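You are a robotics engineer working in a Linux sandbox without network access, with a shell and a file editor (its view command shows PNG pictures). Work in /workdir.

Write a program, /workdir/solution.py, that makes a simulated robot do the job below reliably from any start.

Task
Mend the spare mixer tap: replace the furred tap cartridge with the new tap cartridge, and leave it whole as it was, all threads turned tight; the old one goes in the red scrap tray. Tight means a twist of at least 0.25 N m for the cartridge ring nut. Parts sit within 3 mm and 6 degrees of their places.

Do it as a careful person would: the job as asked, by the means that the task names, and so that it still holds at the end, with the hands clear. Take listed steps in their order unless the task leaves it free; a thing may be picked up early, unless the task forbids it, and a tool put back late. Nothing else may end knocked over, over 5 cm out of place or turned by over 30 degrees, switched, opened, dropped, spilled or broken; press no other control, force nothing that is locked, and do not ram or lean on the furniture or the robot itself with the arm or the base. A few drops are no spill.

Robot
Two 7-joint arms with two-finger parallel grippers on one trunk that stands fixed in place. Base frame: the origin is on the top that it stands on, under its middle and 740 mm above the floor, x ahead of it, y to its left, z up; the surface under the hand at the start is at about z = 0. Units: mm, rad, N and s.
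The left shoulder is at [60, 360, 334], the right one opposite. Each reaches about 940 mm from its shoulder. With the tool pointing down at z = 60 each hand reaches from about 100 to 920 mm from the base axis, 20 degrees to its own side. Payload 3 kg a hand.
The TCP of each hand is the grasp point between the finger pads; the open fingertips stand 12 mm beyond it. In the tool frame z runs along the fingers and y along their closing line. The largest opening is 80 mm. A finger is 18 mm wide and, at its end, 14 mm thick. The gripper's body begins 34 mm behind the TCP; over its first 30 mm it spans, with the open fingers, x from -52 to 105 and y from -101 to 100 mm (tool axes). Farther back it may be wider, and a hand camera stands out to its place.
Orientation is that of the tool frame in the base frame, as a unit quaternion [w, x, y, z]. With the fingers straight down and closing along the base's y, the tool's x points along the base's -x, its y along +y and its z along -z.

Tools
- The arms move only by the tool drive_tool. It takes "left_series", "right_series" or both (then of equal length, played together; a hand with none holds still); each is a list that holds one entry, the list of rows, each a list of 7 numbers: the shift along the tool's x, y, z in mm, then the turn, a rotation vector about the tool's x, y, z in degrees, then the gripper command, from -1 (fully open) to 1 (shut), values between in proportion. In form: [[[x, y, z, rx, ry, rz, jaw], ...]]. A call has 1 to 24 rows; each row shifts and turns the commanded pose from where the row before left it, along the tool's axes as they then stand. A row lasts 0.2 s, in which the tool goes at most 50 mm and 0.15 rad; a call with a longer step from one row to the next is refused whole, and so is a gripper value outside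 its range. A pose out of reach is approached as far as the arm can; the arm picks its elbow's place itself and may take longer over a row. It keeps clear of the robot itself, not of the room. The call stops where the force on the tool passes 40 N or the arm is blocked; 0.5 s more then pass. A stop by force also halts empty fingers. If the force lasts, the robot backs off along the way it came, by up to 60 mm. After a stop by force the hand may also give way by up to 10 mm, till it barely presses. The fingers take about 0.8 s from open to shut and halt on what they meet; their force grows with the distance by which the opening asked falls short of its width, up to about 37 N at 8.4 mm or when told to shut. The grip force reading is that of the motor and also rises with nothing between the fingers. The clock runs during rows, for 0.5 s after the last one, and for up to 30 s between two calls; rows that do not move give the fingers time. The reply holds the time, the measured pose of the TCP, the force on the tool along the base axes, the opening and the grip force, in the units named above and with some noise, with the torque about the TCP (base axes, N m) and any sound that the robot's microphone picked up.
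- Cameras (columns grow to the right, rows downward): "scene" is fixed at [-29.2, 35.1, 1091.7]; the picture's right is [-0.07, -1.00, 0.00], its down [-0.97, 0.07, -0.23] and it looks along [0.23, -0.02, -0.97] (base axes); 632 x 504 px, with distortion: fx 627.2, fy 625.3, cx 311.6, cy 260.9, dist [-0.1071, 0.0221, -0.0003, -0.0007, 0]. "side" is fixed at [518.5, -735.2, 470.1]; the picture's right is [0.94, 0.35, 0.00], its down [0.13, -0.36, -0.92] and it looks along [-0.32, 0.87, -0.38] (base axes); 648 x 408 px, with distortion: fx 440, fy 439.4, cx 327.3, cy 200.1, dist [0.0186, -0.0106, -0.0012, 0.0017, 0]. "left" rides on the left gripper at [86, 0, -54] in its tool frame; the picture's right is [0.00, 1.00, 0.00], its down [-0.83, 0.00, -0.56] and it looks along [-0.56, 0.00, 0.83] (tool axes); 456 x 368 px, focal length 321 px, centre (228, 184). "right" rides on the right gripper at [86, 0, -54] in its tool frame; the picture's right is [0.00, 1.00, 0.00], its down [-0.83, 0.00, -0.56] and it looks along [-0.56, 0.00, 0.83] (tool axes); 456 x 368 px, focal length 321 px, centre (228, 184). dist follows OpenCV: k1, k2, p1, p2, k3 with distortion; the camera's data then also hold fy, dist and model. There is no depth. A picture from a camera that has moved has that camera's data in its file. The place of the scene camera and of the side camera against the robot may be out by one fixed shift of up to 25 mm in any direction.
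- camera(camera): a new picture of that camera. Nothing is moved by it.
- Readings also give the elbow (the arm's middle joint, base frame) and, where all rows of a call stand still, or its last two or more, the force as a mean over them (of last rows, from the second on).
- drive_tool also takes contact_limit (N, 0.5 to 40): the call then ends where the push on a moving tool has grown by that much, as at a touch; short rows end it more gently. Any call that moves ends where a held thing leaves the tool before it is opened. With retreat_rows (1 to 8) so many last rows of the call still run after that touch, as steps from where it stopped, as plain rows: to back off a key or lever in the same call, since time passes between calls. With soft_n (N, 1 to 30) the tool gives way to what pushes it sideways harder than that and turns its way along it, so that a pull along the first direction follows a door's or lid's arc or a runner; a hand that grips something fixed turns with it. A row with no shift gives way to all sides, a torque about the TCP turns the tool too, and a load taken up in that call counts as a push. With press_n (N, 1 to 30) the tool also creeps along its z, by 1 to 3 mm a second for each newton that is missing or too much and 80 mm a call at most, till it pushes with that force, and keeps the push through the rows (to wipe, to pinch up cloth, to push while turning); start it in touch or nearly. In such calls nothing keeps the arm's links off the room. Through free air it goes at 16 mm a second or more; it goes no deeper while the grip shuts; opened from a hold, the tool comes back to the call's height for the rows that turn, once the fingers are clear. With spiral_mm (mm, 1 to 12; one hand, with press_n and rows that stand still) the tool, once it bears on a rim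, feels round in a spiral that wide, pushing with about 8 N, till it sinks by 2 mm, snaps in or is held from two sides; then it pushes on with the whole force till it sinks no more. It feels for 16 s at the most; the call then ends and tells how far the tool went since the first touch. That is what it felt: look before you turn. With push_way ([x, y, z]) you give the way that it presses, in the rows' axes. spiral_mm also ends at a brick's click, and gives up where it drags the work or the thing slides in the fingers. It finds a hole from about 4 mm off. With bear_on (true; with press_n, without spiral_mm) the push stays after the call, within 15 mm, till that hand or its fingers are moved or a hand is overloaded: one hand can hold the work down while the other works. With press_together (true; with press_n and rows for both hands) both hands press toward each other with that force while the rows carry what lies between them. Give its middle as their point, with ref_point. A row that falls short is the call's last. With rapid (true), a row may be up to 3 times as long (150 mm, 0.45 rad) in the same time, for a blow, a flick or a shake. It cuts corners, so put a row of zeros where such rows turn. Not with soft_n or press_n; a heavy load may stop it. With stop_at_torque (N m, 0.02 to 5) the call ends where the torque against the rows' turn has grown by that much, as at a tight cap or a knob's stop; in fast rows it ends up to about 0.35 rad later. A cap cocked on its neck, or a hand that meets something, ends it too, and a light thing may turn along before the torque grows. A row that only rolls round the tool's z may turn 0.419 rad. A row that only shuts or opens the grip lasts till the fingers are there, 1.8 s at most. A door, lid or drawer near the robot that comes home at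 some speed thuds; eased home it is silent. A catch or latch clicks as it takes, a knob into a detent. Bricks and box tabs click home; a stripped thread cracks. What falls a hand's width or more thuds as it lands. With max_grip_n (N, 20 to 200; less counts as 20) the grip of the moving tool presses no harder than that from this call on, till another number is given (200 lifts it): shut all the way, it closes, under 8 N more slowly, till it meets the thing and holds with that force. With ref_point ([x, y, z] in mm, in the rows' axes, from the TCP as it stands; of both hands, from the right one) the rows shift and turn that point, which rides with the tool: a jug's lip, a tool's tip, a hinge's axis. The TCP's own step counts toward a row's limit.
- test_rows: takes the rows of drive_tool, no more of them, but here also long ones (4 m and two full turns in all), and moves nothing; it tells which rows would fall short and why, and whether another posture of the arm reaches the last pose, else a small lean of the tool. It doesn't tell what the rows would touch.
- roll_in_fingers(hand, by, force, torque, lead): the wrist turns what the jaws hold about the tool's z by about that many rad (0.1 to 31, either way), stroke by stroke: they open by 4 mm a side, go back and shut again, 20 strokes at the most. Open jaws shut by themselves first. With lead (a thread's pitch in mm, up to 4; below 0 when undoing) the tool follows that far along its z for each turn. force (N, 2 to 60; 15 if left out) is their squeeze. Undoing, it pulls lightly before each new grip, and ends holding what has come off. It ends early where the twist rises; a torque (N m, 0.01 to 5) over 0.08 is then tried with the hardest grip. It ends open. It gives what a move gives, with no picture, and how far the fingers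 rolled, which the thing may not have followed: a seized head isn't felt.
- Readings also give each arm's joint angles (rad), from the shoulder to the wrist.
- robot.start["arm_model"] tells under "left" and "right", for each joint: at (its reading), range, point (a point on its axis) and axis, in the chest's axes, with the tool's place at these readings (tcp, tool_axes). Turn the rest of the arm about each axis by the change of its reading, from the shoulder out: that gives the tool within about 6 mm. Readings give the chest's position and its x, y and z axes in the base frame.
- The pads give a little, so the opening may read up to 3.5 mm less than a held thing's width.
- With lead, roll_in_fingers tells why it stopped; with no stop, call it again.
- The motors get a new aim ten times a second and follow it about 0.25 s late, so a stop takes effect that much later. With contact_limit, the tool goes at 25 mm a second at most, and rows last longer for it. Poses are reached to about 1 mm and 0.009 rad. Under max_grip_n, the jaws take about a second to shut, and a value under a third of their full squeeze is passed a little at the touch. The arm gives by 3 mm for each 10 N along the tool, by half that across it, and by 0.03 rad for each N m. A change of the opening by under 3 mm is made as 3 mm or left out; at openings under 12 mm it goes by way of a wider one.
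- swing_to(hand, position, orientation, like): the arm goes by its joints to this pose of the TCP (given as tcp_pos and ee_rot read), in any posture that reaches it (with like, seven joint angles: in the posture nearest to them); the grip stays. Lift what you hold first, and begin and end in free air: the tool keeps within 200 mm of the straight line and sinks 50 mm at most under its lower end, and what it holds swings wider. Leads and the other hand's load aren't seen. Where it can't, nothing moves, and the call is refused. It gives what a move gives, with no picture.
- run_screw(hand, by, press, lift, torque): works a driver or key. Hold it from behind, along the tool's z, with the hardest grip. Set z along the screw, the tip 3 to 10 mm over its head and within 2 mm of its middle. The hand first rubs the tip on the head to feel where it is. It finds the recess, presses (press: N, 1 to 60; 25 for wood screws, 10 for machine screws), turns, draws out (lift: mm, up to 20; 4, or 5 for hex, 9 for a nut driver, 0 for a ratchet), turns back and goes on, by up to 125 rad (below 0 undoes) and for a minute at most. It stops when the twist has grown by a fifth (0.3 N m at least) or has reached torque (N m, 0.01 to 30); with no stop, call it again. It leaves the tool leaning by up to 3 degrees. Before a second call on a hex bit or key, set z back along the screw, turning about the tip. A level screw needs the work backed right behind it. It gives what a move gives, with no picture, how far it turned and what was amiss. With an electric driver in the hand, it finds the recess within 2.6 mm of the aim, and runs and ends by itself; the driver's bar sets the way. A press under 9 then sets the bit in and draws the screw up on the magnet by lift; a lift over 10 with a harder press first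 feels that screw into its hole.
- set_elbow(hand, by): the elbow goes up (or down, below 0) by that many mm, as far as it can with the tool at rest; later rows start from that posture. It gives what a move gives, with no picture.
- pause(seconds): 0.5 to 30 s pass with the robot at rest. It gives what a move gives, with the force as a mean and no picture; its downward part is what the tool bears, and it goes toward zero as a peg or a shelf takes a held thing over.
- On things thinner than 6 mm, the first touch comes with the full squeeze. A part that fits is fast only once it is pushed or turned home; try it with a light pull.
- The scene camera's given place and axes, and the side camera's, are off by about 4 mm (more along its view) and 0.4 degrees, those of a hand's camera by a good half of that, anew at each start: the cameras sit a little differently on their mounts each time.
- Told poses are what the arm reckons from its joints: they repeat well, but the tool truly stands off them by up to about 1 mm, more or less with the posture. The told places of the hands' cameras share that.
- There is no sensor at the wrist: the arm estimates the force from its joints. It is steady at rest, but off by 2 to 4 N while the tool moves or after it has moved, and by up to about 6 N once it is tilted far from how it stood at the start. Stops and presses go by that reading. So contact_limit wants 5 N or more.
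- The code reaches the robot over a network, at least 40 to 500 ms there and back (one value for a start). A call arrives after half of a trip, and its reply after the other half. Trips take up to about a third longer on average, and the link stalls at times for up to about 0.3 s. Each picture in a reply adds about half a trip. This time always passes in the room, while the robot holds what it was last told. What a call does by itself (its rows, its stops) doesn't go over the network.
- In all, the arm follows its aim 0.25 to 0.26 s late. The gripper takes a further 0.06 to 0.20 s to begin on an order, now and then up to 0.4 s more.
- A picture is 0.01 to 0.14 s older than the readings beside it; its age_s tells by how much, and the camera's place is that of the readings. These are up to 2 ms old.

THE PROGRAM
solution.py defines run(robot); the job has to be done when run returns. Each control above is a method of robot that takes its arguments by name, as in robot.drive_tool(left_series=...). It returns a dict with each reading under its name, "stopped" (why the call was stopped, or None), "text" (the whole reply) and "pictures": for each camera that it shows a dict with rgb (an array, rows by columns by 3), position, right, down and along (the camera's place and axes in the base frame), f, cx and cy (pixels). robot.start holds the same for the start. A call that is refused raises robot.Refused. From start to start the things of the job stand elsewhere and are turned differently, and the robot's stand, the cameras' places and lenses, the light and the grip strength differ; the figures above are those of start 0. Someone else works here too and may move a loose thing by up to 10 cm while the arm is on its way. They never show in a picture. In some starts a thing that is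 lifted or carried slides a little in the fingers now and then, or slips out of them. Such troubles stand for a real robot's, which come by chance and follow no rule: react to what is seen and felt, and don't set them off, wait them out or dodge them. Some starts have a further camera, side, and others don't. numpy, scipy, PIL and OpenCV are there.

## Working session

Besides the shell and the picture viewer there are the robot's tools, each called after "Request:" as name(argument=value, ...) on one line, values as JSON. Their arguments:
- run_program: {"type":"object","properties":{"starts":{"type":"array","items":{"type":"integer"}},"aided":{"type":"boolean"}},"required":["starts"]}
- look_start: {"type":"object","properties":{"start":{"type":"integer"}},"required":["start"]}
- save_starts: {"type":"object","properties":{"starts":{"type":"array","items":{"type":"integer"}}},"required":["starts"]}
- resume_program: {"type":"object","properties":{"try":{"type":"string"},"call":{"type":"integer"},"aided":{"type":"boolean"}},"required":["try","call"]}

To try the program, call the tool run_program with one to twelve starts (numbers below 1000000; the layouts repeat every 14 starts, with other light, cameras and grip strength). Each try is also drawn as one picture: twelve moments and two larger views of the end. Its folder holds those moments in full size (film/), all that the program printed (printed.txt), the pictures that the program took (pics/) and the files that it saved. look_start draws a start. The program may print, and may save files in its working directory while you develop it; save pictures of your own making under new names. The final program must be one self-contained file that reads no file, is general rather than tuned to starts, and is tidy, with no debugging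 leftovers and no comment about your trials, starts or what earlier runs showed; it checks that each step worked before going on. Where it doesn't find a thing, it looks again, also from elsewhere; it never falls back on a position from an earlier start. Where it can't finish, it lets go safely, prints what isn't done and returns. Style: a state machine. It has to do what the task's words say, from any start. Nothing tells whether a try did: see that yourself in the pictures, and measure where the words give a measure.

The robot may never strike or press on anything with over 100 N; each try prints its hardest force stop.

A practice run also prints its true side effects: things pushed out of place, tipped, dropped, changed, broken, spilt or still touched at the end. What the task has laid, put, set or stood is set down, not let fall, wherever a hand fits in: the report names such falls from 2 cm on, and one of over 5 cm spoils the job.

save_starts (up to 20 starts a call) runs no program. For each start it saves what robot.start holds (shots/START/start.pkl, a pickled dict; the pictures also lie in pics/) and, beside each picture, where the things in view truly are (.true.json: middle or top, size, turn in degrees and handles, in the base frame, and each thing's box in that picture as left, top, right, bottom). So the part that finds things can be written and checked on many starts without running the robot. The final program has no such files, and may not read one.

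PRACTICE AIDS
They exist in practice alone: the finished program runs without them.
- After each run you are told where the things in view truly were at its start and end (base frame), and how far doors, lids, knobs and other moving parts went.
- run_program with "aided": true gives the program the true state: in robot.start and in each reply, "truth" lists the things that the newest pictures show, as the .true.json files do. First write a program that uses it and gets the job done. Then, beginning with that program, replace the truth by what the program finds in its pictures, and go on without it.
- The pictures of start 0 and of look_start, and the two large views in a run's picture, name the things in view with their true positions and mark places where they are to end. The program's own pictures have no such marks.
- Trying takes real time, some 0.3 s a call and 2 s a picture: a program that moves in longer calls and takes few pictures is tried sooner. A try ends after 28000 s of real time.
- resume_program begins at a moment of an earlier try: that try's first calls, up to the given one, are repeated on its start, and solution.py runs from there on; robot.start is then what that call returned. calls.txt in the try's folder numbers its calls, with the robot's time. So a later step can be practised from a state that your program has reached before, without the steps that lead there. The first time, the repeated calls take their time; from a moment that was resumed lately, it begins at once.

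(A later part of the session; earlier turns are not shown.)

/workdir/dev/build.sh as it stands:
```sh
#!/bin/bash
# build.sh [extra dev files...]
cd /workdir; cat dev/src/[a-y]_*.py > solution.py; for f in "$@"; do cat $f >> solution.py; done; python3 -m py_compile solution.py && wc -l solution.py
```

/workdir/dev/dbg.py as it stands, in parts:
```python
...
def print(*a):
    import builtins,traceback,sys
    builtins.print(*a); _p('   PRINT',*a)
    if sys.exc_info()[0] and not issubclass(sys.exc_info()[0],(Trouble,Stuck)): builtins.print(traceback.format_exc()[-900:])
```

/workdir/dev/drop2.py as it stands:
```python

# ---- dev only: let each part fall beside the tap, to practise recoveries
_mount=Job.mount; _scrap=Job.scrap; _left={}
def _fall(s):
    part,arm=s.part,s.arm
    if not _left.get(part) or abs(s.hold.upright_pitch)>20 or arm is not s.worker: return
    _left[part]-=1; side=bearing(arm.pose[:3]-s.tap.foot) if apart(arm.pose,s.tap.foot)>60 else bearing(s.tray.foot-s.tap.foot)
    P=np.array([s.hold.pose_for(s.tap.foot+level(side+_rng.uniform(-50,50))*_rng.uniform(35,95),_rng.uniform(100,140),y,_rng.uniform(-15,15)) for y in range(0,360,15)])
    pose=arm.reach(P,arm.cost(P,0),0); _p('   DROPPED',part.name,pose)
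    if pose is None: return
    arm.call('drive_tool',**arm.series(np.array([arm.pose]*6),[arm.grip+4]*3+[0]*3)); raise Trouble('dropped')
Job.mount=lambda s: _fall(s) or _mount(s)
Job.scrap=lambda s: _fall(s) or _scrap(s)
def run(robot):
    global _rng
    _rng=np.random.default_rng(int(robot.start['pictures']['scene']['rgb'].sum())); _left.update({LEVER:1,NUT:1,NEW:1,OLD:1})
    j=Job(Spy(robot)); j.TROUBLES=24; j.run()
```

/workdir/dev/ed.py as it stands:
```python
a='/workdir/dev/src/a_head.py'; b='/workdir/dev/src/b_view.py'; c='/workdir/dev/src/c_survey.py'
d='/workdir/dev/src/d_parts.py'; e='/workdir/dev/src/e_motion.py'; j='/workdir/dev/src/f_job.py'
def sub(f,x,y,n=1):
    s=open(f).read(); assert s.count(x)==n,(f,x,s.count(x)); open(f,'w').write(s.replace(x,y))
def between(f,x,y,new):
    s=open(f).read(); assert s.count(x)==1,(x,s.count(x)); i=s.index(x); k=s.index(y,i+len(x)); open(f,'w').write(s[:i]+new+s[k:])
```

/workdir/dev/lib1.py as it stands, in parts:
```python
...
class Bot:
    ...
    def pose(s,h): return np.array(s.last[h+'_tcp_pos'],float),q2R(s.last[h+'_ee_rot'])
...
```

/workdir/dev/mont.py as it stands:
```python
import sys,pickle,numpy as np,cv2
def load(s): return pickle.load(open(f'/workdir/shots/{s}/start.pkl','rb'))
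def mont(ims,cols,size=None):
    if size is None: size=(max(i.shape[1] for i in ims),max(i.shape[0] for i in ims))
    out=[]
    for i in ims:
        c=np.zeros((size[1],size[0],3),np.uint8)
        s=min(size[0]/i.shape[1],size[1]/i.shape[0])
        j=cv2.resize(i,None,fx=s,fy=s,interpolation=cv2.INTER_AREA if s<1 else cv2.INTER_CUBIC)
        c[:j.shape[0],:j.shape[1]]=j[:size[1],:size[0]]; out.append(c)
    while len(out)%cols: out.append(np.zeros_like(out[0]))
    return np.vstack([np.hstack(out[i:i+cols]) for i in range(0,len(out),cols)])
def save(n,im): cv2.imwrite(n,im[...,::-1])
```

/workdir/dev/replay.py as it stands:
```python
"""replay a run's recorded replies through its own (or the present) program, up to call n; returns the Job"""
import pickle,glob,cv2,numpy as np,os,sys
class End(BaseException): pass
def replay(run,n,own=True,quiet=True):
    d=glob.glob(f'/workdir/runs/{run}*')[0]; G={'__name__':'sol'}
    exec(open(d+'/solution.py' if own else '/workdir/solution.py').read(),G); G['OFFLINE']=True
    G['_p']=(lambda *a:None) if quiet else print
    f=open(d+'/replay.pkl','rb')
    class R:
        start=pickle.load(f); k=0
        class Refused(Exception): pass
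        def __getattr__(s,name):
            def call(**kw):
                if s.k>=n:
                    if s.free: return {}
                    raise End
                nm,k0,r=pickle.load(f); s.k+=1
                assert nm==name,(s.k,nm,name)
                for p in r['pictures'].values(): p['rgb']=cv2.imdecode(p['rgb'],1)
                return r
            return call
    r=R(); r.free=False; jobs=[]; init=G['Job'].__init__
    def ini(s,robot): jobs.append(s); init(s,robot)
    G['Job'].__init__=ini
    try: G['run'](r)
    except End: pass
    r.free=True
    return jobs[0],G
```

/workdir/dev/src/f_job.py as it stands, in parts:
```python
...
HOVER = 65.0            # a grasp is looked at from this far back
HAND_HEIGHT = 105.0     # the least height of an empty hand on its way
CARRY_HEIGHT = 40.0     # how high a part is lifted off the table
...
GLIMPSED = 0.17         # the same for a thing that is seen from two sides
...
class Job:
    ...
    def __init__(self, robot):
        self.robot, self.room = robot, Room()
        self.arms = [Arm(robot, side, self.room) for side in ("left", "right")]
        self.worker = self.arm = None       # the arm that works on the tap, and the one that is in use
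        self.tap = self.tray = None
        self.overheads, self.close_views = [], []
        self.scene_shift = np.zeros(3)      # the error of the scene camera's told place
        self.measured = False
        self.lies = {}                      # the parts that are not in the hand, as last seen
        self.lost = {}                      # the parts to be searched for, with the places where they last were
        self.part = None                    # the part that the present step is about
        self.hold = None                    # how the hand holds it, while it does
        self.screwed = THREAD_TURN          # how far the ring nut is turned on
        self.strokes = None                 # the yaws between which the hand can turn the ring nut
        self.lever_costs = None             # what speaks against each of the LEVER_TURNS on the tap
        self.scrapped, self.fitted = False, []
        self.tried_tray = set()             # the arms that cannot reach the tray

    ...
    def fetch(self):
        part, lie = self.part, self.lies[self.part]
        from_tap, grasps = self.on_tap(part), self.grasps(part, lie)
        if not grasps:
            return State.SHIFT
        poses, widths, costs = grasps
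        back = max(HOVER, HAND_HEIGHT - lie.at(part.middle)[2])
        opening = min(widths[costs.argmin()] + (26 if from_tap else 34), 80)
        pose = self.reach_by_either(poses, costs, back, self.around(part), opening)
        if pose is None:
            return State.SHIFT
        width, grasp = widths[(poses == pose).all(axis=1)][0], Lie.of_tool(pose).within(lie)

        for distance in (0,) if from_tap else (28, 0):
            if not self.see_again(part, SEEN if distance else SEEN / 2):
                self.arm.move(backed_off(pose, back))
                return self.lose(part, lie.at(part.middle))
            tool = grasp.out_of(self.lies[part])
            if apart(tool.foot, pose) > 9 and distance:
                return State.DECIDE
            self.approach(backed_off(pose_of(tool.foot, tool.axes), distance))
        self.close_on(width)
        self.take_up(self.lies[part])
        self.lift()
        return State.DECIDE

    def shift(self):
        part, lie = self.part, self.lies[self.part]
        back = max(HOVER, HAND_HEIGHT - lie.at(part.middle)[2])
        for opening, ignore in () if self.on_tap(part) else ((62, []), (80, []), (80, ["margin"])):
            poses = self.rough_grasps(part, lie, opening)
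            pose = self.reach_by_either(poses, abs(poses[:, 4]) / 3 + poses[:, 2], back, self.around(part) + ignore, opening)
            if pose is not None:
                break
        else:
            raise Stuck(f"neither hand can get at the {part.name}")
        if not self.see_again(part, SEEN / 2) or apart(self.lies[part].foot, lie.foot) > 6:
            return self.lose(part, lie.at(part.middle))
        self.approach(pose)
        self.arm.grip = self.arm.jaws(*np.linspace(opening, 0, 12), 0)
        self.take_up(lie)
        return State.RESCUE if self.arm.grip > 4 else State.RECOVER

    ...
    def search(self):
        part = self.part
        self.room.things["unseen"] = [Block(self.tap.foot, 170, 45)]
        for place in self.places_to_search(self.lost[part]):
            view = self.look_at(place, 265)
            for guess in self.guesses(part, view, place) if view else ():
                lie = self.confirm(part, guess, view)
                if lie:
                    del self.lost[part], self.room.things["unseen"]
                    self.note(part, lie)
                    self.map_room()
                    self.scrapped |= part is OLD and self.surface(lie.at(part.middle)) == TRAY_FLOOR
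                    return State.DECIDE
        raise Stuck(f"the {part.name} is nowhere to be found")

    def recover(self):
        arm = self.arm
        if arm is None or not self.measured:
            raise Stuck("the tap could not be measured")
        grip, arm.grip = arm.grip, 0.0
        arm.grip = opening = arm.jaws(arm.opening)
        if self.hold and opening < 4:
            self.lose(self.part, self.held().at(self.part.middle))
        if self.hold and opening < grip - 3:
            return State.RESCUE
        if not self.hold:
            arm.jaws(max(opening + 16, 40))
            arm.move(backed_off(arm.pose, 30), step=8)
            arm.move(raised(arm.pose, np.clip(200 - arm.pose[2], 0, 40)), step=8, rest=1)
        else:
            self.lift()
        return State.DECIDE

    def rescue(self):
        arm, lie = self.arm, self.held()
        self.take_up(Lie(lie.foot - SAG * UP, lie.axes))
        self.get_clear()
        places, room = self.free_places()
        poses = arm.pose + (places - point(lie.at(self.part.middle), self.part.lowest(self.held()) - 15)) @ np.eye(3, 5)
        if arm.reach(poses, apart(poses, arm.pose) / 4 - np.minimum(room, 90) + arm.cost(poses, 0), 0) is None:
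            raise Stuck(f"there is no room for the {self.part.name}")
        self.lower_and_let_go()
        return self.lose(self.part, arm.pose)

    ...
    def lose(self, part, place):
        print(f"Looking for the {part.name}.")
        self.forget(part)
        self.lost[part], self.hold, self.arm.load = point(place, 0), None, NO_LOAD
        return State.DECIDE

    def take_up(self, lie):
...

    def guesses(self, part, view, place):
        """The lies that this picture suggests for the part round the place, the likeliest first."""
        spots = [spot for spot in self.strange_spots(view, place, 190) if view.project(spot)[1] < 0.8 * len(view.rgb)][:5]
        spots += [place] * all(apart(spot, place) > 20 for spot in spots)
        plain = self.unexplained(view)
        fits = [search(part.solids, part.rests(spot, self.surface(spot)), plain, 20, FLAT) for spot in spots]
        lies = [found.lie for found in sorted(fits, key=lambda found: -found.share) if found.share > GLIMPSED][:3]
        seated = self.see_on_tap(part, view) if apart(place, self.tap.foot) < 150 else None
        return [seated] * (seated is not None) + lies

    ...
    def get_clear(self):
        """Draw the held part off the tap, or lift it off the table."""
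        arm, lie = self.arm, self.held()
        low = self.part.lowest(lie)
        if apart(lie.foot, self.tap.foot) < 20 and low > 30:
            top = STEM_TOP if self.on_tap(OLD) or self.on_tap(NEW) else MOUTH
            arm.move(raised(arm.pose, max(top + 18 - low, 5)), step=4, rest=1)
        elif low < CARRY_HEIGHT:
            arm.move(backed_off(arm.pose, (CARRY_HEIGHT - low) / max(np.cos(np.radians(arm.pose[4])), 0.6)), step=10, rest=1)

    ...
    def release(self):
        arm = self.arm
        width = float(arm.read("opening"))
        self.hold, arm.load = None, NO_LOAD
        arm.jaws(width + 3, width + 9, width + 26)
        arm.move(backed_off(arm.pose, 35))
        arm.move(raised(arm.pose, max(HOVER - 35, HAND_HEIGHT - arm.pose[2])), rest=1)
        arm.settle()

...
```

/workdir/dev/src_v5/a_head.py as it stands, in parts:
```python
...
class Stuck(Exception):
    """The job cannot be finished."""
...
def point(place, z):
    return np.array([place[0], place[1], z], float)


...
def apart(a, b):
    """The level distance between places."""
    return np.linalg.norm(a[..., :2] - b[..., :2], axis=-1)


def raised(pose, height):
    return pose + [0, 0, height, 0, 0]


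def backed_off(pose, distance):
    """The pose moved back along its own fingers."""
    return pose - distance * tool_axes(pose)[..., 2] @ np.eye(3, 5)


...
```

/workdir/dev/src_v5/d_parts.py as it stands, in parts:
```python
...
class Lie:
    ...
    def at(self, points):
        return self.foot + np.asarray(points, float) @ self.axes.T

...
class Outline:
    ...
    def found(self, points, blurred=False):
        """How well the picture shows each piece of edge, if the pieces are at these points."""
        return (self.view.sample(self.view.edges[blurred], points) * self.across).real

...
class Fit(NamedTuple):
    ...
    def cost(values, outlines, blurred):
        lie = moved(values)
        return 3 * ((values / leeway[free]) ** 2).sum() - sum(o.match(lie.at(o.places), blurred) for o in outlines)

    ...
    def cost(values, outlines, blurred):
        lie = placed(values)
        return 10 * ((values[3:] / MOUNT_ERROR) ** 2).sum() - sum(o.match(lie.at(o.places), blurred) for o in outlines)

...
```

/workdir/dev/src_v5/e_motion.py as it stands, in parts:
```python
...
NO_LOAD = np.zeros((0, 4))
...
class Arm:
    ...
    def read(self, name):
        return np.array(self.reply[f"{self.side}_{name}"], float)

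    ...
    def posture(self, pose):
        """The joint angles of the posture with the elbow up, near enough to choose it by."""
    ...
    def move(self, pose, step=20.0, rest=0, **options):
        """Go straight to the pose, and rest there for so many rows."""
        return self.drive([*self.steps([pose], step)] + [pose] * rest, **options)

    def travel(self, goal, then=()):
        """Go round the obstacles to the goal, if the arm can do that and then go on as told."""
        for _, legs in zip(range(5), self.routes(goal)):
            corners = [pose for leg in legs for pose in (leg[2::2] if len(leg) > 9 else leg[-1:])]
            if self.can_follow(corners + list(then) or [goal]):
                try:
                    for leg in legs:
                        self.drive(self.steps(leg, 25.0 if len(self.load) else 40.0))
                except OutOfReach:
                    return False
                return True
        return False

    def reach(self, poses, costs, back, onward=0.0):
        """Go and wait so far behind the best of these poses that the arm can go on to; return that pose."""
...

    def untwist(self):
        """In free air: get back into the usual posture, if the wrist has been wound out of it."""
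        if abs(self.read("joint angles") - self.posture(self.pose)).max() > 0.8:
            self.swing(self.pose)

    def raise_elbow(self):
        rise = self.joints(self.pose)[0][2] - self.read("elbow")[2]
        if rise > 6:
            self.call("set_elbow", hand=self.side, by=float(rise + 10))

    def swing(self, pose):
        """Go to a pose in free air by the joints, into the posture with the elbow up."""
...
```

```bash
cd /workdir/dev; cat > /tmp/x.py <<'EOF'
from ed import *
# retreats go as far as the arm can
sub(e, '''    def travel(self, goal, then=()):''', '''    def retreat(self, pose, **options):
        """Go straight toward the pose, as far as the arm can."""
        with suppress(OutOfReach):
            self.move(pose, **options)

    def travel(self, goal, then=()):''', 1)
sub(j, '''            arm.move(backed_off(arm.pose, 30), step=8)
            arm.move(raised(arm.pose, np.clip(200 - arm.pose[2], 0, 40)), step=8, rest=1)''',
'''            arm.retreat(backed_off(arm.pose, 30), step=8)
            arm.retreat(raised(arm.pose, np.clip(200 - arm.pose[2], 0, 40)), step=8, rest=1)''', 1)
sub(j, '''        arm.move(backed_off(arm.pose, 35))
        arm.move(raised(arm.pose, max(HOVER - 35, HAND_HEIGHT - arm.pose[2])), rest=1)''',
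'''        arm.retreat(backed_off(arm.pose, 35))
        arm.retreat(raised(arm.pose, max(HOVER - 35, HAND_HEIGHT - arm.pose[2])), rest=1)''', 1)
sub(j, '''            arm.move(backed_off(arm.pose, (CARRY_HEIGHT - low) / max(np.cos(np.radians(arm.pose[4])), 0.6)), step=10, rest=1)''',
'''            distance = (CARRY_HEIGHT - low) / max(np.cos(np.radians(arm.pose[4])), 0.6)
            arm.retreat(backed_off(arm.pose, distance), step=10, rest=1)''', 1)
sub(j, "                self.arm.move(backed_off(pose, back))\n", "                self.arm.retreat(backed_off(pose, back))\n", 1)
# untwist high up
between(e, "    def untwist(self):", "    def raise_elbow(self):", '''    def untwist(self):
        """In free air: get back into the usual posture, if the wrist has been wound out of it."""
        self.raise_elbow()
        if abs(self.read("joint angles") - self.posture(self.pose)).max() > 0.8:
            if self.travel(raised(self.pose, max(330 - self.pose[2], 0))):
                self.swing(self.pose)

''')
# places that have misled
sub(j, '''        self.part = None                    # the part''', '''        self.misses = []                    # each part that was lost, with the place
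        self.part = None                    # the part''', 1)
sub(j, '''self.lost[part], self.hold, self.arm.load = point(place, 0), None, NO_LOAD
''', '''self.lost[part], self.hold, self.arm.load = point(place, 0), None, NO_LOAD
        self.misses.append((part, place))
''', 1)
sub(j, '''            raise Stuck(f"neither hand can get at the {part.name}")
''', '''            print(f"Neither hand can get at what looks like the {part.name}.")
            return self.lose(part, lie.at(part.middle))
''', 1)
sub(j, '''        lies = [found.lie for found in sorted(fits, key=lambda found: -found.share) if found.share > GLIMPSED][:3]
''', '''        lies = [found.lie for found in sorted(fits, key=lambda found: -found.share) if found.share > GLIMPSED]
        lies = [lie for lie in lies if not self.has_misled(part, lie.at(part.middle))][:3]
''', 1)
sub(j, '''    def guesses(self, part, view, place):''', '''    def has_misled(self, part, place):
        """Tell whether the part has been lost at this very place again and again."""
        return sum(missed is part and apart(spot, place) < 12 for missed, spot in self.misses) > 2

    def guesses(self, part, view, place):''', 1)
sub(j, "is nowhere to be found", "is nowhere to be found within reach", 1)
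EOF
PYTHONPATH=. python3 /tmp/x.py; grep -n -A10 'def untwist' src/e_motion.py; cd ..; dev/build.sh dev/log.py dev/dbg.py dev/drop2.py; grep -h 'roll_\|swing' runs/048*/dbg.txt | grep -A1 roll_ | cut -c1-140 | head -30
```

```text
404:    def untwist(self):
405-        """In free air: get back into the usual posture, if the wrist has been wound out of it."""
406-        self.raise_elbow()
407-        if abs(self.read("joint angles") - self.posture(self.pose)).max() > 0.8:
408-            if self.travel(raised(self.pose, max(330 - self.pose[2], 0))):
409-                self.swing(self.pose)
410-
411-    def raise_elbow(self):
412-        rise = self.joints(self.pose)[0][2] - self.read("elbow")[2]
413-        if rise > 6:
414-            self.call("set_elbow", hand=self.side, by=float(rise + 10))
2010 solution.py
  318 roll_ r t523 [209.4 289.7  96.8] 165.1 -0.2 F[0.5 1.  0.8] Mz0.12 o74.1 g0 q3 0.2 the twist at the wrist rose to the torque asked for 
  360 swing r t589 [ 480.3 -359.7  429.3] -0.1 0.3 F[ 1.1 -0.8  1.9] Mz0.15 o68.6 g0 q3 0.0  
--
  331 roll_ r t627 [210.3 239.4  96.4] 104.5 0.1 F[0.1 0.6 0.1] Mz-0.07 o73.6 g0 q3 -0.0 the twist at the wrist rose to the torque asked for
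  371 swing r t689 [ 473. -433.  430.] -10.0 -0.1 F[-1.  -0.8 -0.6] Mz0.0 o67.3 g0 q3 -0.0  
--
  344 roll_ r t676 [260.1 239.9  98.5] 136.9 -0.0 F[ 1.1 -0.9 -1.1] Mz-0.13 o74.8 g0 q3 0.3 the twist at the wrist rose to the torque asked 
  381 swing r t733 [ 473.3 -433.1  430. ] -9.9 0.1 F[ 0.1  0.6 -1.1] Mz-0.01 o67.6 g0 q3 -0.0  
--
  306 roll_ l t505 [353.  340.8  97.3] -74.0 0.2 F[ 0.8 -2.1  0.4] Mz0.03 o73.9 g0 q3 -1.0 the twist at the wrist rose to the torque asked f
  343 swing l t554 [424.1 569.6 430.5] 30.0 -0.1 F[ 0.2 -1.3  0.4] Mz-0.1 o67.8 g0 q3 0.0  
--
  333 roll_ r t553 [209.6 289.7  97.5] 169.0 0.3 F[0.5 1.4 0.5] Mz0.07 o73.2 g0 q3 0.3 the twist at the wrist rose to the torque asked for [
  368 swing r t606 [ 479.8 -359.7  429.7] 0.1 0.1 F[-0.4  0.   0.1] Mz0.11 o68.0 g0 q3 0.0  
```

Request:
run_program(starts=[58,63,64,62], aided=true)

```text
start 58: the program ran to its end; ended at 1355 s after 694 calls; force stops 0; side effects: none; picture: runs/052_start58/film.png
truly, at the start (base frame, mm): new tap cartridge middle [336.0, 303.0, 34.0], turned -82.0 degrees; cartridge ring nut middle [210.0, 290.0, 96.0], turned 180.0 degrees; mixer lever middle [210.0, 324.0, 129.0], turned 180.0 degrees; scrap dish top [205.0, -210.0, 4.0], turned -90.0 degrees; leaflet middle [547.0, 103.0, 133.0], turned -82.0 degrees; hobby tool box lid middle [634.0, 640.0, 167.0], turned to -0.0 degrees (shut 0.0, open 105.0); third socket switch middle [758.0, -255.0, 287.0], turned to -7.0 degrees (shut -7.0, open 7.0); fourth socket switch middle [758.0, -285.0, 287.0], turned to 7.0 degrees (shut -7.0, open 7.0); hobby tool box middle [635.0, 640.0, 62.0], turned -90.0 degrees
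truly, at the end (base frame, mm): new tap cartridge middle [210.0, 290.0, 95.0], turned -139.0 degrees; cartridge ring nut middle [210.0, 290.0, 96.0], turned -73.0 degrees; mixer lever middle [209.0, 324.0, 129.0], turned -179.0 degrees; furred tap cartridge middle [186.0, -245.0, 21.0], turned 135.0 degrees; scrap dish top [205.0, -210.0, 4.0], turned -90.0 degrees; fourth socket switch middle [758.0, -285.0, 287.0], turned to 7.0 degrees (shut -7.0, open 7.0); third socket switch middle [758.0, -255.0, 287.0], turned to -7.0 degrees (shut -7.0, open 7.0)
truly, parts that move: hobby tool box lid turns from 0 (shut) to 105 (open) degrees: -0 at the start, -0 to -0 on the way, -0 at the end; third socket switch turns from -7 (shut) to 7 (open) degrees: -7 at the start, -7 to -7 on the way, -7 at the end; fourth socket switch turns from -7 (shut) to 7 (open) degrees: 7 at the start, 7 to 7 on the way, 7 at the end
scrap: dropped
Looking for the old cartridge.
mount: dropped
Looking for the new cartridge.
mount: dropped
Looking for the ring nut.
Looking for the ring nut.
Looking for the ring nut.
Looking for the ring nut.
Looking for the ring nut.
mount: dropped
Looking for the lever.
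The tap has its new cartridge, and the old one is in the scrap tray.

start 63: the program ran to its end; ended at 1017 s after 584 calls; force stops 0; side effects: none; picture: runs/052_start63/film.png
truly, at the start (base frame, mm): new tap cartridge middle [103.0, 79.0, 34.0], turned 28.0 degrees; cartridge ring nut middle [260.0, 140.0, 96.0], turned -180.0 degrees; mixer lever middle [260.0, 174.0, 129.0], turned -180.0 degrees; scrap dish top [255.0, -360.0, 4.0], turned -90.0 degrees; hobby tool box lid middle [684.0, 490.0, 167.0], turned to -0.0 degrees (shut 0.0, open 105.0); third socket switch middle [809.0, -405.0, 287.0], turned to -7.0 degrees (shut -7.0, open 7.0); leaflet middle [553.0, -47.0, 133.0], turned -87.0 degrees; fourth socket switch middle [809.0, -435.0, 287.0], turned to 7.0 degrees (shut -7.0, open 7.0); hobby tool box middle [685.0, 490.0, 62.0], turned -90.0 degrees
truly, at the end (base frame, mm): new tap cartridge middle [260.0, 141.0, 95.0], turned -46.0 degrees; cartridge ring nut middle [260.0, 140.0, 96.0], turned -51.0 degrees; mixer lever middle [260.0, 174.0, 129.0], turned 180.0 degrees; furred tap cartridge middle [257.0, -363.0, 21.0], turned 88.0 degrees; scrap dish top [256.0, -360.0, 4.0], turned -90.0 degrees; fourth socket switch middle [809.0, -435.0, 287.0], turned to 7.0 degrees (shut -7.0, open 7.0); third socket switch middle [809.0, -405.0, 287.0], turned to -7.0 degrees (shut -7.0, open 7.0)
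truly, parts that move: hobby tool box lid turns from 0 (shut) to 105 (open) degrees: -0 at the start, -0 to -0 on the way, -0 at the end; third socket switch turns from -7 (shut) to 7 (open) degrees: -7 at the start, -7 to -7 on the way, -7 at the end; fourth socket switch turns from -7 (shut) to 7 (open) degrees: 7 at the start, 7 to 7 on the way, 7 at the end
park: the part has slipped
Looking for the ring nut.
scrap: dropped
Looking for the old cartridge.
Looking for the old cartridge.
mount: dropped
Looking for the new cartridge.
Looking for the ring nut.
mount: dropped
Looking for the ring nut.
fetch: the part has slipped
Looking for the lever.
mount: dropped
Looking for the lever.
Looking for the lever.
mount: the part has slipped
Looking for the lever.
The tap has its new cartridge, and the old one is in the scrap tray.

start 64: the program ran to its end; ended at 1275 s after 638 calls; force stops 0; side effects: none; picture: runs/052_start64/film.png
truly, at the start (base frame, mm): new tap cartridge middle [138.0, 120.0, 34.0], turned 155.0 degrees; cartridge ring nut middle [260.0, 240.0, 96.0], turned 180.0 degrees; mixer lever middle [260.0, 274.0, 129.0], turned 180.0 degrees; scrap dish top [255.0, -260.0, 4.0], turned -90.0 degrees; hobby tool box lid middle [684.0, 590.0, 167.0], turned to -0.0 degrees (shut 0.0, open 105.0); leaflet middle [560.0, 53.0, 133.0], turned -83.0 degrees; hobby tool box middle [685.0, 590.0, 62.0], turned -90.0 degrees
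truly, at the end (base frame, mm): new tap cartridge middle [138.0, 120.0, 34.0], turned 155.0 degrees; cartridge ring nut middle [248.0, -9.0, 13.0], turned -176.0 degrees; mixer lever middle [339.0, 103.0, 16.0], turned 141.0 degrees; furred tap cartridge middle [218.0, 71.0, 17.0], turned 161.0 degrees; scrap dish top [255.0, -260.0, 4.0], turned -90.0 degrees; fourth socket switch middle [808.0, -335.0, 287.0], turned to 7.0 degrees (shut -7.0, open 7.0); third socket switch middle [808.0, -305.0, 287.0], turned to -7.0 degrees (shut -7.0, open 7.0)
truly, parts that move: hobby tool box lid turns from 0 (shut) to 105 (open) degrees: -0 at the start, -0 to -0 on the way, -0 at the end; fourth socket switch turns from -7 (shut) to 7 (open) degrees: 7 at the start, 7 to 7 on the way, 7 at the end; third socket switch turns from -7 (shut) to 7 (open) degrees: -7 at the start, -7 to -7 on the way, -7 at the end
scrap: dropped
Looking for the old cartridge.
Looking for the old cartridge.
Looking for the old cartridge.
Looking for the old cartridge.
Neither hand can get at what looks like the old cartridge.
Looking for the old cartridge.
Giving up: the old cartridge is nowhere to be found within reach.
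Not done: the old cartridge is not in the tray; the new cartridge is not fitted; the ring nut is not fitted; the lever is not fitted

start 62: the program ran to its end; ended at 1059 s after 566 calls; force stops 0; side effects: none; picture: runs/052_start62/film.png
truly, at the start (base frame, mm): new tap cartridge middle [193.0, -54.0, 34.0], turned -52.0 degrees; cartridge ring nut middle [260.0, 140.0, 96.0], turned -180.0 degrees; mixer lever middle [260.0, 174.0, 129.0], turned -180.0 degrees; scrap dish top [255.0, -360.0, 4.0], turned -90.0 degrees; third socket switch middle [809.0, -405.0, 287.0], turned to -7.0 degrees (shut -7.0, open 7.0); hobby tool box lid middle [684.0, 490.0, 167.0], turned to -0.0 degrees (shut 0.0, open 105.0); leaflet middle [564.0, 37.0, 133.0], turned -98.0 degrees; hobby tool box middle [685.0, 490.0, 62.0], turned -90.0 degrees
truly, at the end (base frame, mm): new tap cartridge middle [260.0, 140.0, 95.0], turned 23.0 degrees; cartridge ring nut middle [260.0, 140.0, 97.0], turned -97.0 degrees; mixer lever middle [260.0, 174.0, 129.0], turned -180.0 degrees; furred tap cartridge middle [245.0, -352.0, 21.0], turned 91.0 degrees; scrap dish top [255.0, -360.0, 4.0], turned -90.0 degrees
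truly, parts that move: third socket switch turns from -7 (shut) to 7 (open) degrees: -7 at the start, -7 to -7 on the way, -7 at the end; hobby tool box lid turns from 0 (shut) to 105 (open) degrees: -0 at the start, -0 to -0 on the way, -0 at the end; fourth socket switch turns from -7 (shut) to 7 (open) degrees: 7 at the start, 7 to 7 on the way, 7 at the end
scrap: dropped
Looking for the old cartridge.
Looking for the old cartridge.
mount: dropped
Looking for the new cartridge.
Looking for the new cartridge.
mount: dropped
Looking for the ring nut.
Looking for the ring nut.
Looking for the ring nut.
mount: dropped
Looking for the lever.
The tap has its new cartridge, and the old one is in the scrap tray.
```

```bash
cd /workdir; grep -v -E '^  [0-9]+ (drive|set_e|swing)' runs/052_start64/dbg.txt | sed -n '/DROPPED/,$p' | cut -c1-200 | head -70; cat dev/snap.py dev/lg.py
```

```text
   DROPPED old cartridge [289.2 185.2 176.   60.  -10.6]
   PRINT scrap: dropped
152 t297 RECOVER old cartridge right
   PRINT Looking for the old cartridge.
156 t303 SEARCH old cartridge right
  160 pic right ['look_at', 'search'] new ta [138, 120, 34] 155 0 | cartri [248, -9, 13] -176 0 | mixer  [339, 103, 16] 141 0 | furred [248, 116, 17] 150 90
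    160 see_on_tap  none share 0.40
    160 guesses  [([265.0, 144.0, 17.0], 90)] share 0.40
  164 pic right ['look_at', 'confirm'] new ta [138, 120, 34] 155 0 | cartri [248, -9, 13] -176 0 | mixer  [339, 103, 16] 141 0 | furred [248, 116, 17] 150 90
    164 confirm  old cartridge [265.5 144.2  17.3] h-34 t90 share 0.36
164 t314 FETCH old cartridge right
164 t314 SHIFT old cartridge right
  168 pic right ['see_again', 'g'] new ta [138, 120, 34] 155 0 | cartri [248, -9, 13] -176 0 | mixer  [339, 103, 16] 141 0 | furred [248, 116, 17] 150 90
    168 see_again True old cartridge [265.7 144.2  17.3] h-34 t90 share 0.44
170 t333 RESCUE old cartridge right
   PRINT Looking for the old cartridge.
178 t345 SEARCH old cartridge right
  182 pic right ['look_at', 'search'] new ta [138, 120, 34] 155 0 | cartri [248, -9, 13] -176 0 | mixer  [339, 103, 16] 141 0 | furred [221, 75, 17] 161 90
    182 guesses  [([231.0, 105.0, 17.0], 90)] share 0.38
  186 pic right ['look_at', 'confirm'] new ta [138, 120, 34] 155 0 | cartri [248, -9, 13] -176 0 | mixer  [339, 103, 16] 141 0 | furred [221, 75, 17] 161 90
    186 confirm  old cartridge [231.8 106.1  16.9] h-209 t91 share 0.35
186 t355 FETCH old cartridge right
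186 t355 SHIFT old cartridge right
  191 pic right ['see_again', 'g'] new ta [138, 120, 34] 155 0 | cartri [248, -9, 13] -176 0 | mixer  [339, 103, 16] 141 0 | furred [221, 75, 17] 161 90
    191 see_again True old cartridge [231.8 106.6  16.9] h-208 t91 share 0.42
193 t377 RESCUE old cartridge right
   PRINT Looking for the old cartridge.
200 t389 SEARCH old cartridge right
  204 pic right ['look_at', 'search'] new ta [138, 120, 34] 155 0 | cartri [248, -9, 13] -176 0 | mixer  [339, 103, 16] 141 0 | furred [219, 72, 17] 161 90
    204 guesses  [([229.0, 102.0, 17.0], 90)] share 0.39
  208 pic right ['look_at', 'confirm'] new ta [138, 120, 34] 155 0 | cartri [248, -9, 13] -176 0 | mixer  [339, 103, 16] 141 0 | furred [219, 72, 17] 161 90
    208 confirm  old cartridge [230.4 102.8  16.1] h89 t91 share 0.38
208 t399 FETCH old cartridge right
208 t399 SHIFT old cartridge right
  212 pic right ['see_again', 'g'] new ta [138, 120, 34] 155 0 | cartri [248, -9, 13] -176 0 | mixer  [339, 103, 16] 141 0 | furred [219, 72, 17] 161 90
    212 see_again True old cartridge [230.6 103.   16.1] h90 t91 share 0.41
215 t422 RESCUE old cartridge right
   PRINT Looking for the old cartridge.
222 t434 SEARCH old cartridge right
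  227 pic right ['look_at', 'search'] new ta [138, 120, 34] 155 0 | cartri [248, -9, 13] -176 0 | mixer  [339, 103, 16] 141 0 | furred [218, 71, 17] 161 90
    227 guesses  [] share 0.37
  233 pic scene ['places_to_search', 'search'] new ta [138, 120, 34] 155 0 | cartri [248, -9, 13] -176 0 | mixer  [339, 103, 16] 141 0 | furred [218, 71, 17] 161 90
  237 pic right ['look_at', 'search'] new ta [138, 120, 34] 155 0 | cartri [248, -9, 13] -176 0 | mixer  [339, 103, 16] 141 0 | furred [218, 71, 17] 161 90
    237 guesses  [] share 0.38
  244 pic right ['look_at', 'search'] new ta [138, 120, 34] 155 0 | cartri [248, -9, 13] -176 0 | mixer  [339, 103, 16] 141 0 | furred [218, 71, 17] 161 90
    244 see_on_tap  none share 0.40
    244 guesses  [([327.0, 306.0, 24.0], 90)] share 0.40
  251 pic right ['look_at', 'confirm'] new ta [138, 120, 34] 155 0 | cartri [248, -9, 13] -176 0 | mixer  [339, 103, 16] 141 0 | furred [218, 71, 17] 161 90
    251 confirm   share 0.02
  259 pic right ['look_at', 'search'] new ta [138, 120, 34] 155 0 | cartri [248, -9, 13] -176 0 | mixer  [339, 103, 16] 141 0 | furred [218, 71, 17] 161 90
    259 guesses  [] share 0.10
  263 pic right ['look_at', 'search'] new ta [138, 120, 34] 155 0 | cartri [248, -9, 13] -176 0 | mixer  [339, 103, 16] 141 0 | furred [218, 71, 17] 161 90
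    263 see_on_tap  none share 0.33
    263 guesses  [] share 0.33
  267 pic right ['look_at', 'search'] new ta [138, 120, 34] 155 0 | cartri [248, -9, 13] -176 0 | mixer  [339, 103, 16] 141 0 | furred [218, 71, 17] 161 90
    267 guesses  [([49.0, 264.0, 17.0], 90)] share 0.00
  269 test short ["row 10 (row 10: the arm would meet the robot's body; short by 12.0 mm and 0.07 rad; no clear posture reaches the last pose from here)"]
  270 test short ["row 10 (row 10: the arm would meet the robot's body; short by 11.0 mm and 0.017 rad; no clear posture reaches the last pose from here)"]
  271 test short ["row 10 (row 10: the arm would meet the robot's body; short by 10.0 mm and 0.0 rad; no clear posture reaches the last pose from here)"]
  272 test short ['row 10, 11, 12 (row 10: the arm would meet the other arm; short by 4.0 mm and 0.0 rad; no clear posture reaches the last pose from here)']
  273 test short ['row 11, 12 (row 11: the arm would meet the other arm; short by 63.0 mm and 0.0 rad; no clear posture reaches the last pose from here)']
  278 pic right ['look_at', 'confirm'] new ta [138, 120, 34] 155 0 | cartri [248, -9, 13] -176 0 | mixer  [339, 103, 16] 141 0 | furred [218, 71, 17] 161 90
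    278 confirm   share 0.07
  284 pic right ['look_at', 'search'] new ta [138, 120, 34] 155 0 | cartri [248, -9, 13] -176 0 | mixer  [339, 103, 16] 141 0 | furred [218, 71, 17] 161 90
    284 guesses  [] share -0.03
  292 pic right ['look_at', 'search'] new ta [138, 120, 34] 155 0 | cartri [248, -9, 13] -176 0 | mixer  [339, 103, 16] 141 0 | furred [218, 71, 17] 161 90
    292 see_on_tap  none share 0.25
    292 guesses  [] share 0.25
  299 pic right ['look_at', 'search'] new ta [138, 120, 34] 155 0 | cartri [248, -9, 13] -176 0 | mixer  [339, 103, 16] 141 0 | furred [218, 71, 17] 161 90
    299 guesses  [([468.0, 109.0, 17.0], 90), ([469.0, 91.0, 17.0], 90)] share -0.01
"""snapshots of a Job (room, arms, lies) at the start of a state, for offline planning with the present sources"""
import pickle,glob,re,io,contextlib,os,sys,types,numpy as np
from replay import replay
SRC=''.join(open(f).read() for f in sorted(glob.glob('/workdir/dev/src/[a-y]_*.py')))
def snap(run,pattern,key=''):
    fn=f'/tmp/snap_{run}_{re.sub("[^a-zA-Z]","",pattern+key)}.pkl'
    if not os.path.exists(fn):
        t=open(glob.glob(f'/workdir/runs/{run}')[0]+'/dbg.txt').read(); n=int(re.search(r'^(\d+) t\d+ '+pattern,t[t.index(key):],re.M)[1])
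        with contextlib.redirect_stdout(io.StringIO()): J,G=replay(run,n)
        L=lambda l:(l.foot,l.axes); V=lambda v:{k:x for k,x in v.__dict__.items() if k in'rgb told_origin told_axes focal centre lens origin axes'.split()}
        pickle.dump(dict(wall=J.room.to_wall,clutter=J.room.to_clutter,things={k:[b if isinstance(b,tuple) else (b.middle,b.axes,b.half,b.radius,b.height) for b in v] for k,v in J.room.things.items()},over=[V(v) for v in J.overheads],close=[V(v) for v in J.close_views],shift=J.scene_shift,mounts=[a.mount for a in J.arms],tap=L(J.tap),tray=L(J.tray),lies={k.name:L(v) for k,v in J.lies.items()},
            arms=[(a.side,a.pose,a.way_back,{k:v for k,v in a.reply.items() if k!='pictures'}) for a in J.arms],lever=J.lever_costs,strokes=J.strokes),open(fn,'wb'))
    S=pickle.load(open(fn,'rb')); G={'__name__':'sol'}; exec(SRC,G)
    class R:
        start={**S['arms'][0][3]}; Refused=Exception
        def test_rows(**k): return {}
    J=G['Job'](R); J.arms.sort(key=lambda a:a.side!=S['arms'][0][0])
    for a,(s,p,w,r) in zip(J.arms,S['arms']): a.pose,a.way_back,a.reply=p,w,r
    J.room.to_wall,J.room.to_clutter,J.room.things=S['wall'],S['clutter'],{k:[G['Block'](m,h,r,G['bearing'](a[0]),hf) for m,a,hf,r,h in v] for k,v in S['things'].items()}; J.tap=G['Lie'](*S['tap']); J.tray=G['Lie'](*S['tray'])
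    J.lies={p:G['Lie'](*S['lies'][p.name]) for p in(G['LEVER'],G['NUT'],G['OLD'],G['NEW']) if p.name in S['lies']}
    J.worker=J.arm=J.arms[0]; J.lever_costs,J.strokes,J.measured=S['lever'],S['strokes'],True
    def V(d): v=G['View'].__new__(G['View']); v.__dict__.update(d); v.kept=np.ones(v.rgb.shape[:2],np.float32); return v
    J.overheads=[V(d) for d in S['over']]; J.close_views=[V(d) for d in S['close']]; J.scene_shift=S['shift']
    for a,m in zip(J.arms,S['mounts']): a.mount=m
    J.place_tray(J.tray.foot,J.tray.heading)
    return J,G
import pickle,glob,cv2,numpy as np,sys
sys.path.insert(0,'/workdir/dev')
from mont import mont,save
def recs(run):
    d=glob.glob(f'/workdir/runs/{run}*')[0] if not run.startswith('/') else run
    out=[]
    try: f=open(d+'/log.pkl','rb')
    except FileNotFoundError: return out
    while True:
        try: r=pickle.load(f)
        except EOFError: break
        r['pic']['rgb']=cv2.imdecode(r['pic']['rgb'],1)[...,::-1].copy(); r['run']=d.split('/')[-1]; out.append(r)
    return out
def show(rs,cols,sc,out='/workdir/dev/m1.png'):
    ims=[]
    for r in rs:
        i=r.get('im',r['pic']['rgb']); i=cv2.rotate(i,cv2.ROTATE_180) if r['cam'] in('left','right') else i.copy()
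        cv2.putText(i,f"{r['run'][:3]}:{r['n']} {r['stack'][1]} {r.get('note','')}",(5,i.shape[0]-8),0,.55*i.shape[1]/456,(255,255,0),1); ims.append(i)
    save(out,mont(ims,cols,(int(456*sc),int(368*sc))))
if __name__=='__main__':
    rs=recs(sys.argv[1]); ns=[int(a) for a in sys.argv[4:]]
    show([r for r in rs if not ns or r['n'] in ns],int(sys.argv[2]),float(sys.argv[3]))
```

```bash
cd /workdir/dev; cat > /tmp/x.py <<'EOF'
from ed import *
sub(j, '''        if arm.reach(poses, apart(poses, arm.pose) / 4 - np.minimum(room, 90) + arm.cost(poses, 0), 0) is None:
''', '''        costs = apart(poses, arm.pose) / 12 - np.minimum(room, 100) + 25 * self.losses_at(places, 40)
        if arm.reach(poses, costs + arm.cost(poses, 0), 0) is None:
''', 1)
between(j, "    def has_misled(self, part, place):", "    def guesses(self, part, view, place):", '''    def losses_at(self, places, span):
        """How often the present part has been lost within this span of each place."""
        return sum(apart(places, place) < span for part, place in self.losses if part is self.part)

''')
sub(j, "if not self.has_misled(part, lie.at(part.middle))][:3]", "if self.losses_at(lie.at(part.middle), 12) < 3][:3]", 1)
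sub(j, "self.misses = []                    #", "self.losses = []                    #", 1)
sub(j, "self.misses.append", "self.losses.append", 1)
EOF
PYTHONPATH=. python3 /tmp/x.py; cd ..; dev/build.sh dev/log.py dev/dbg.py
```

```text
1994 solution.py
```

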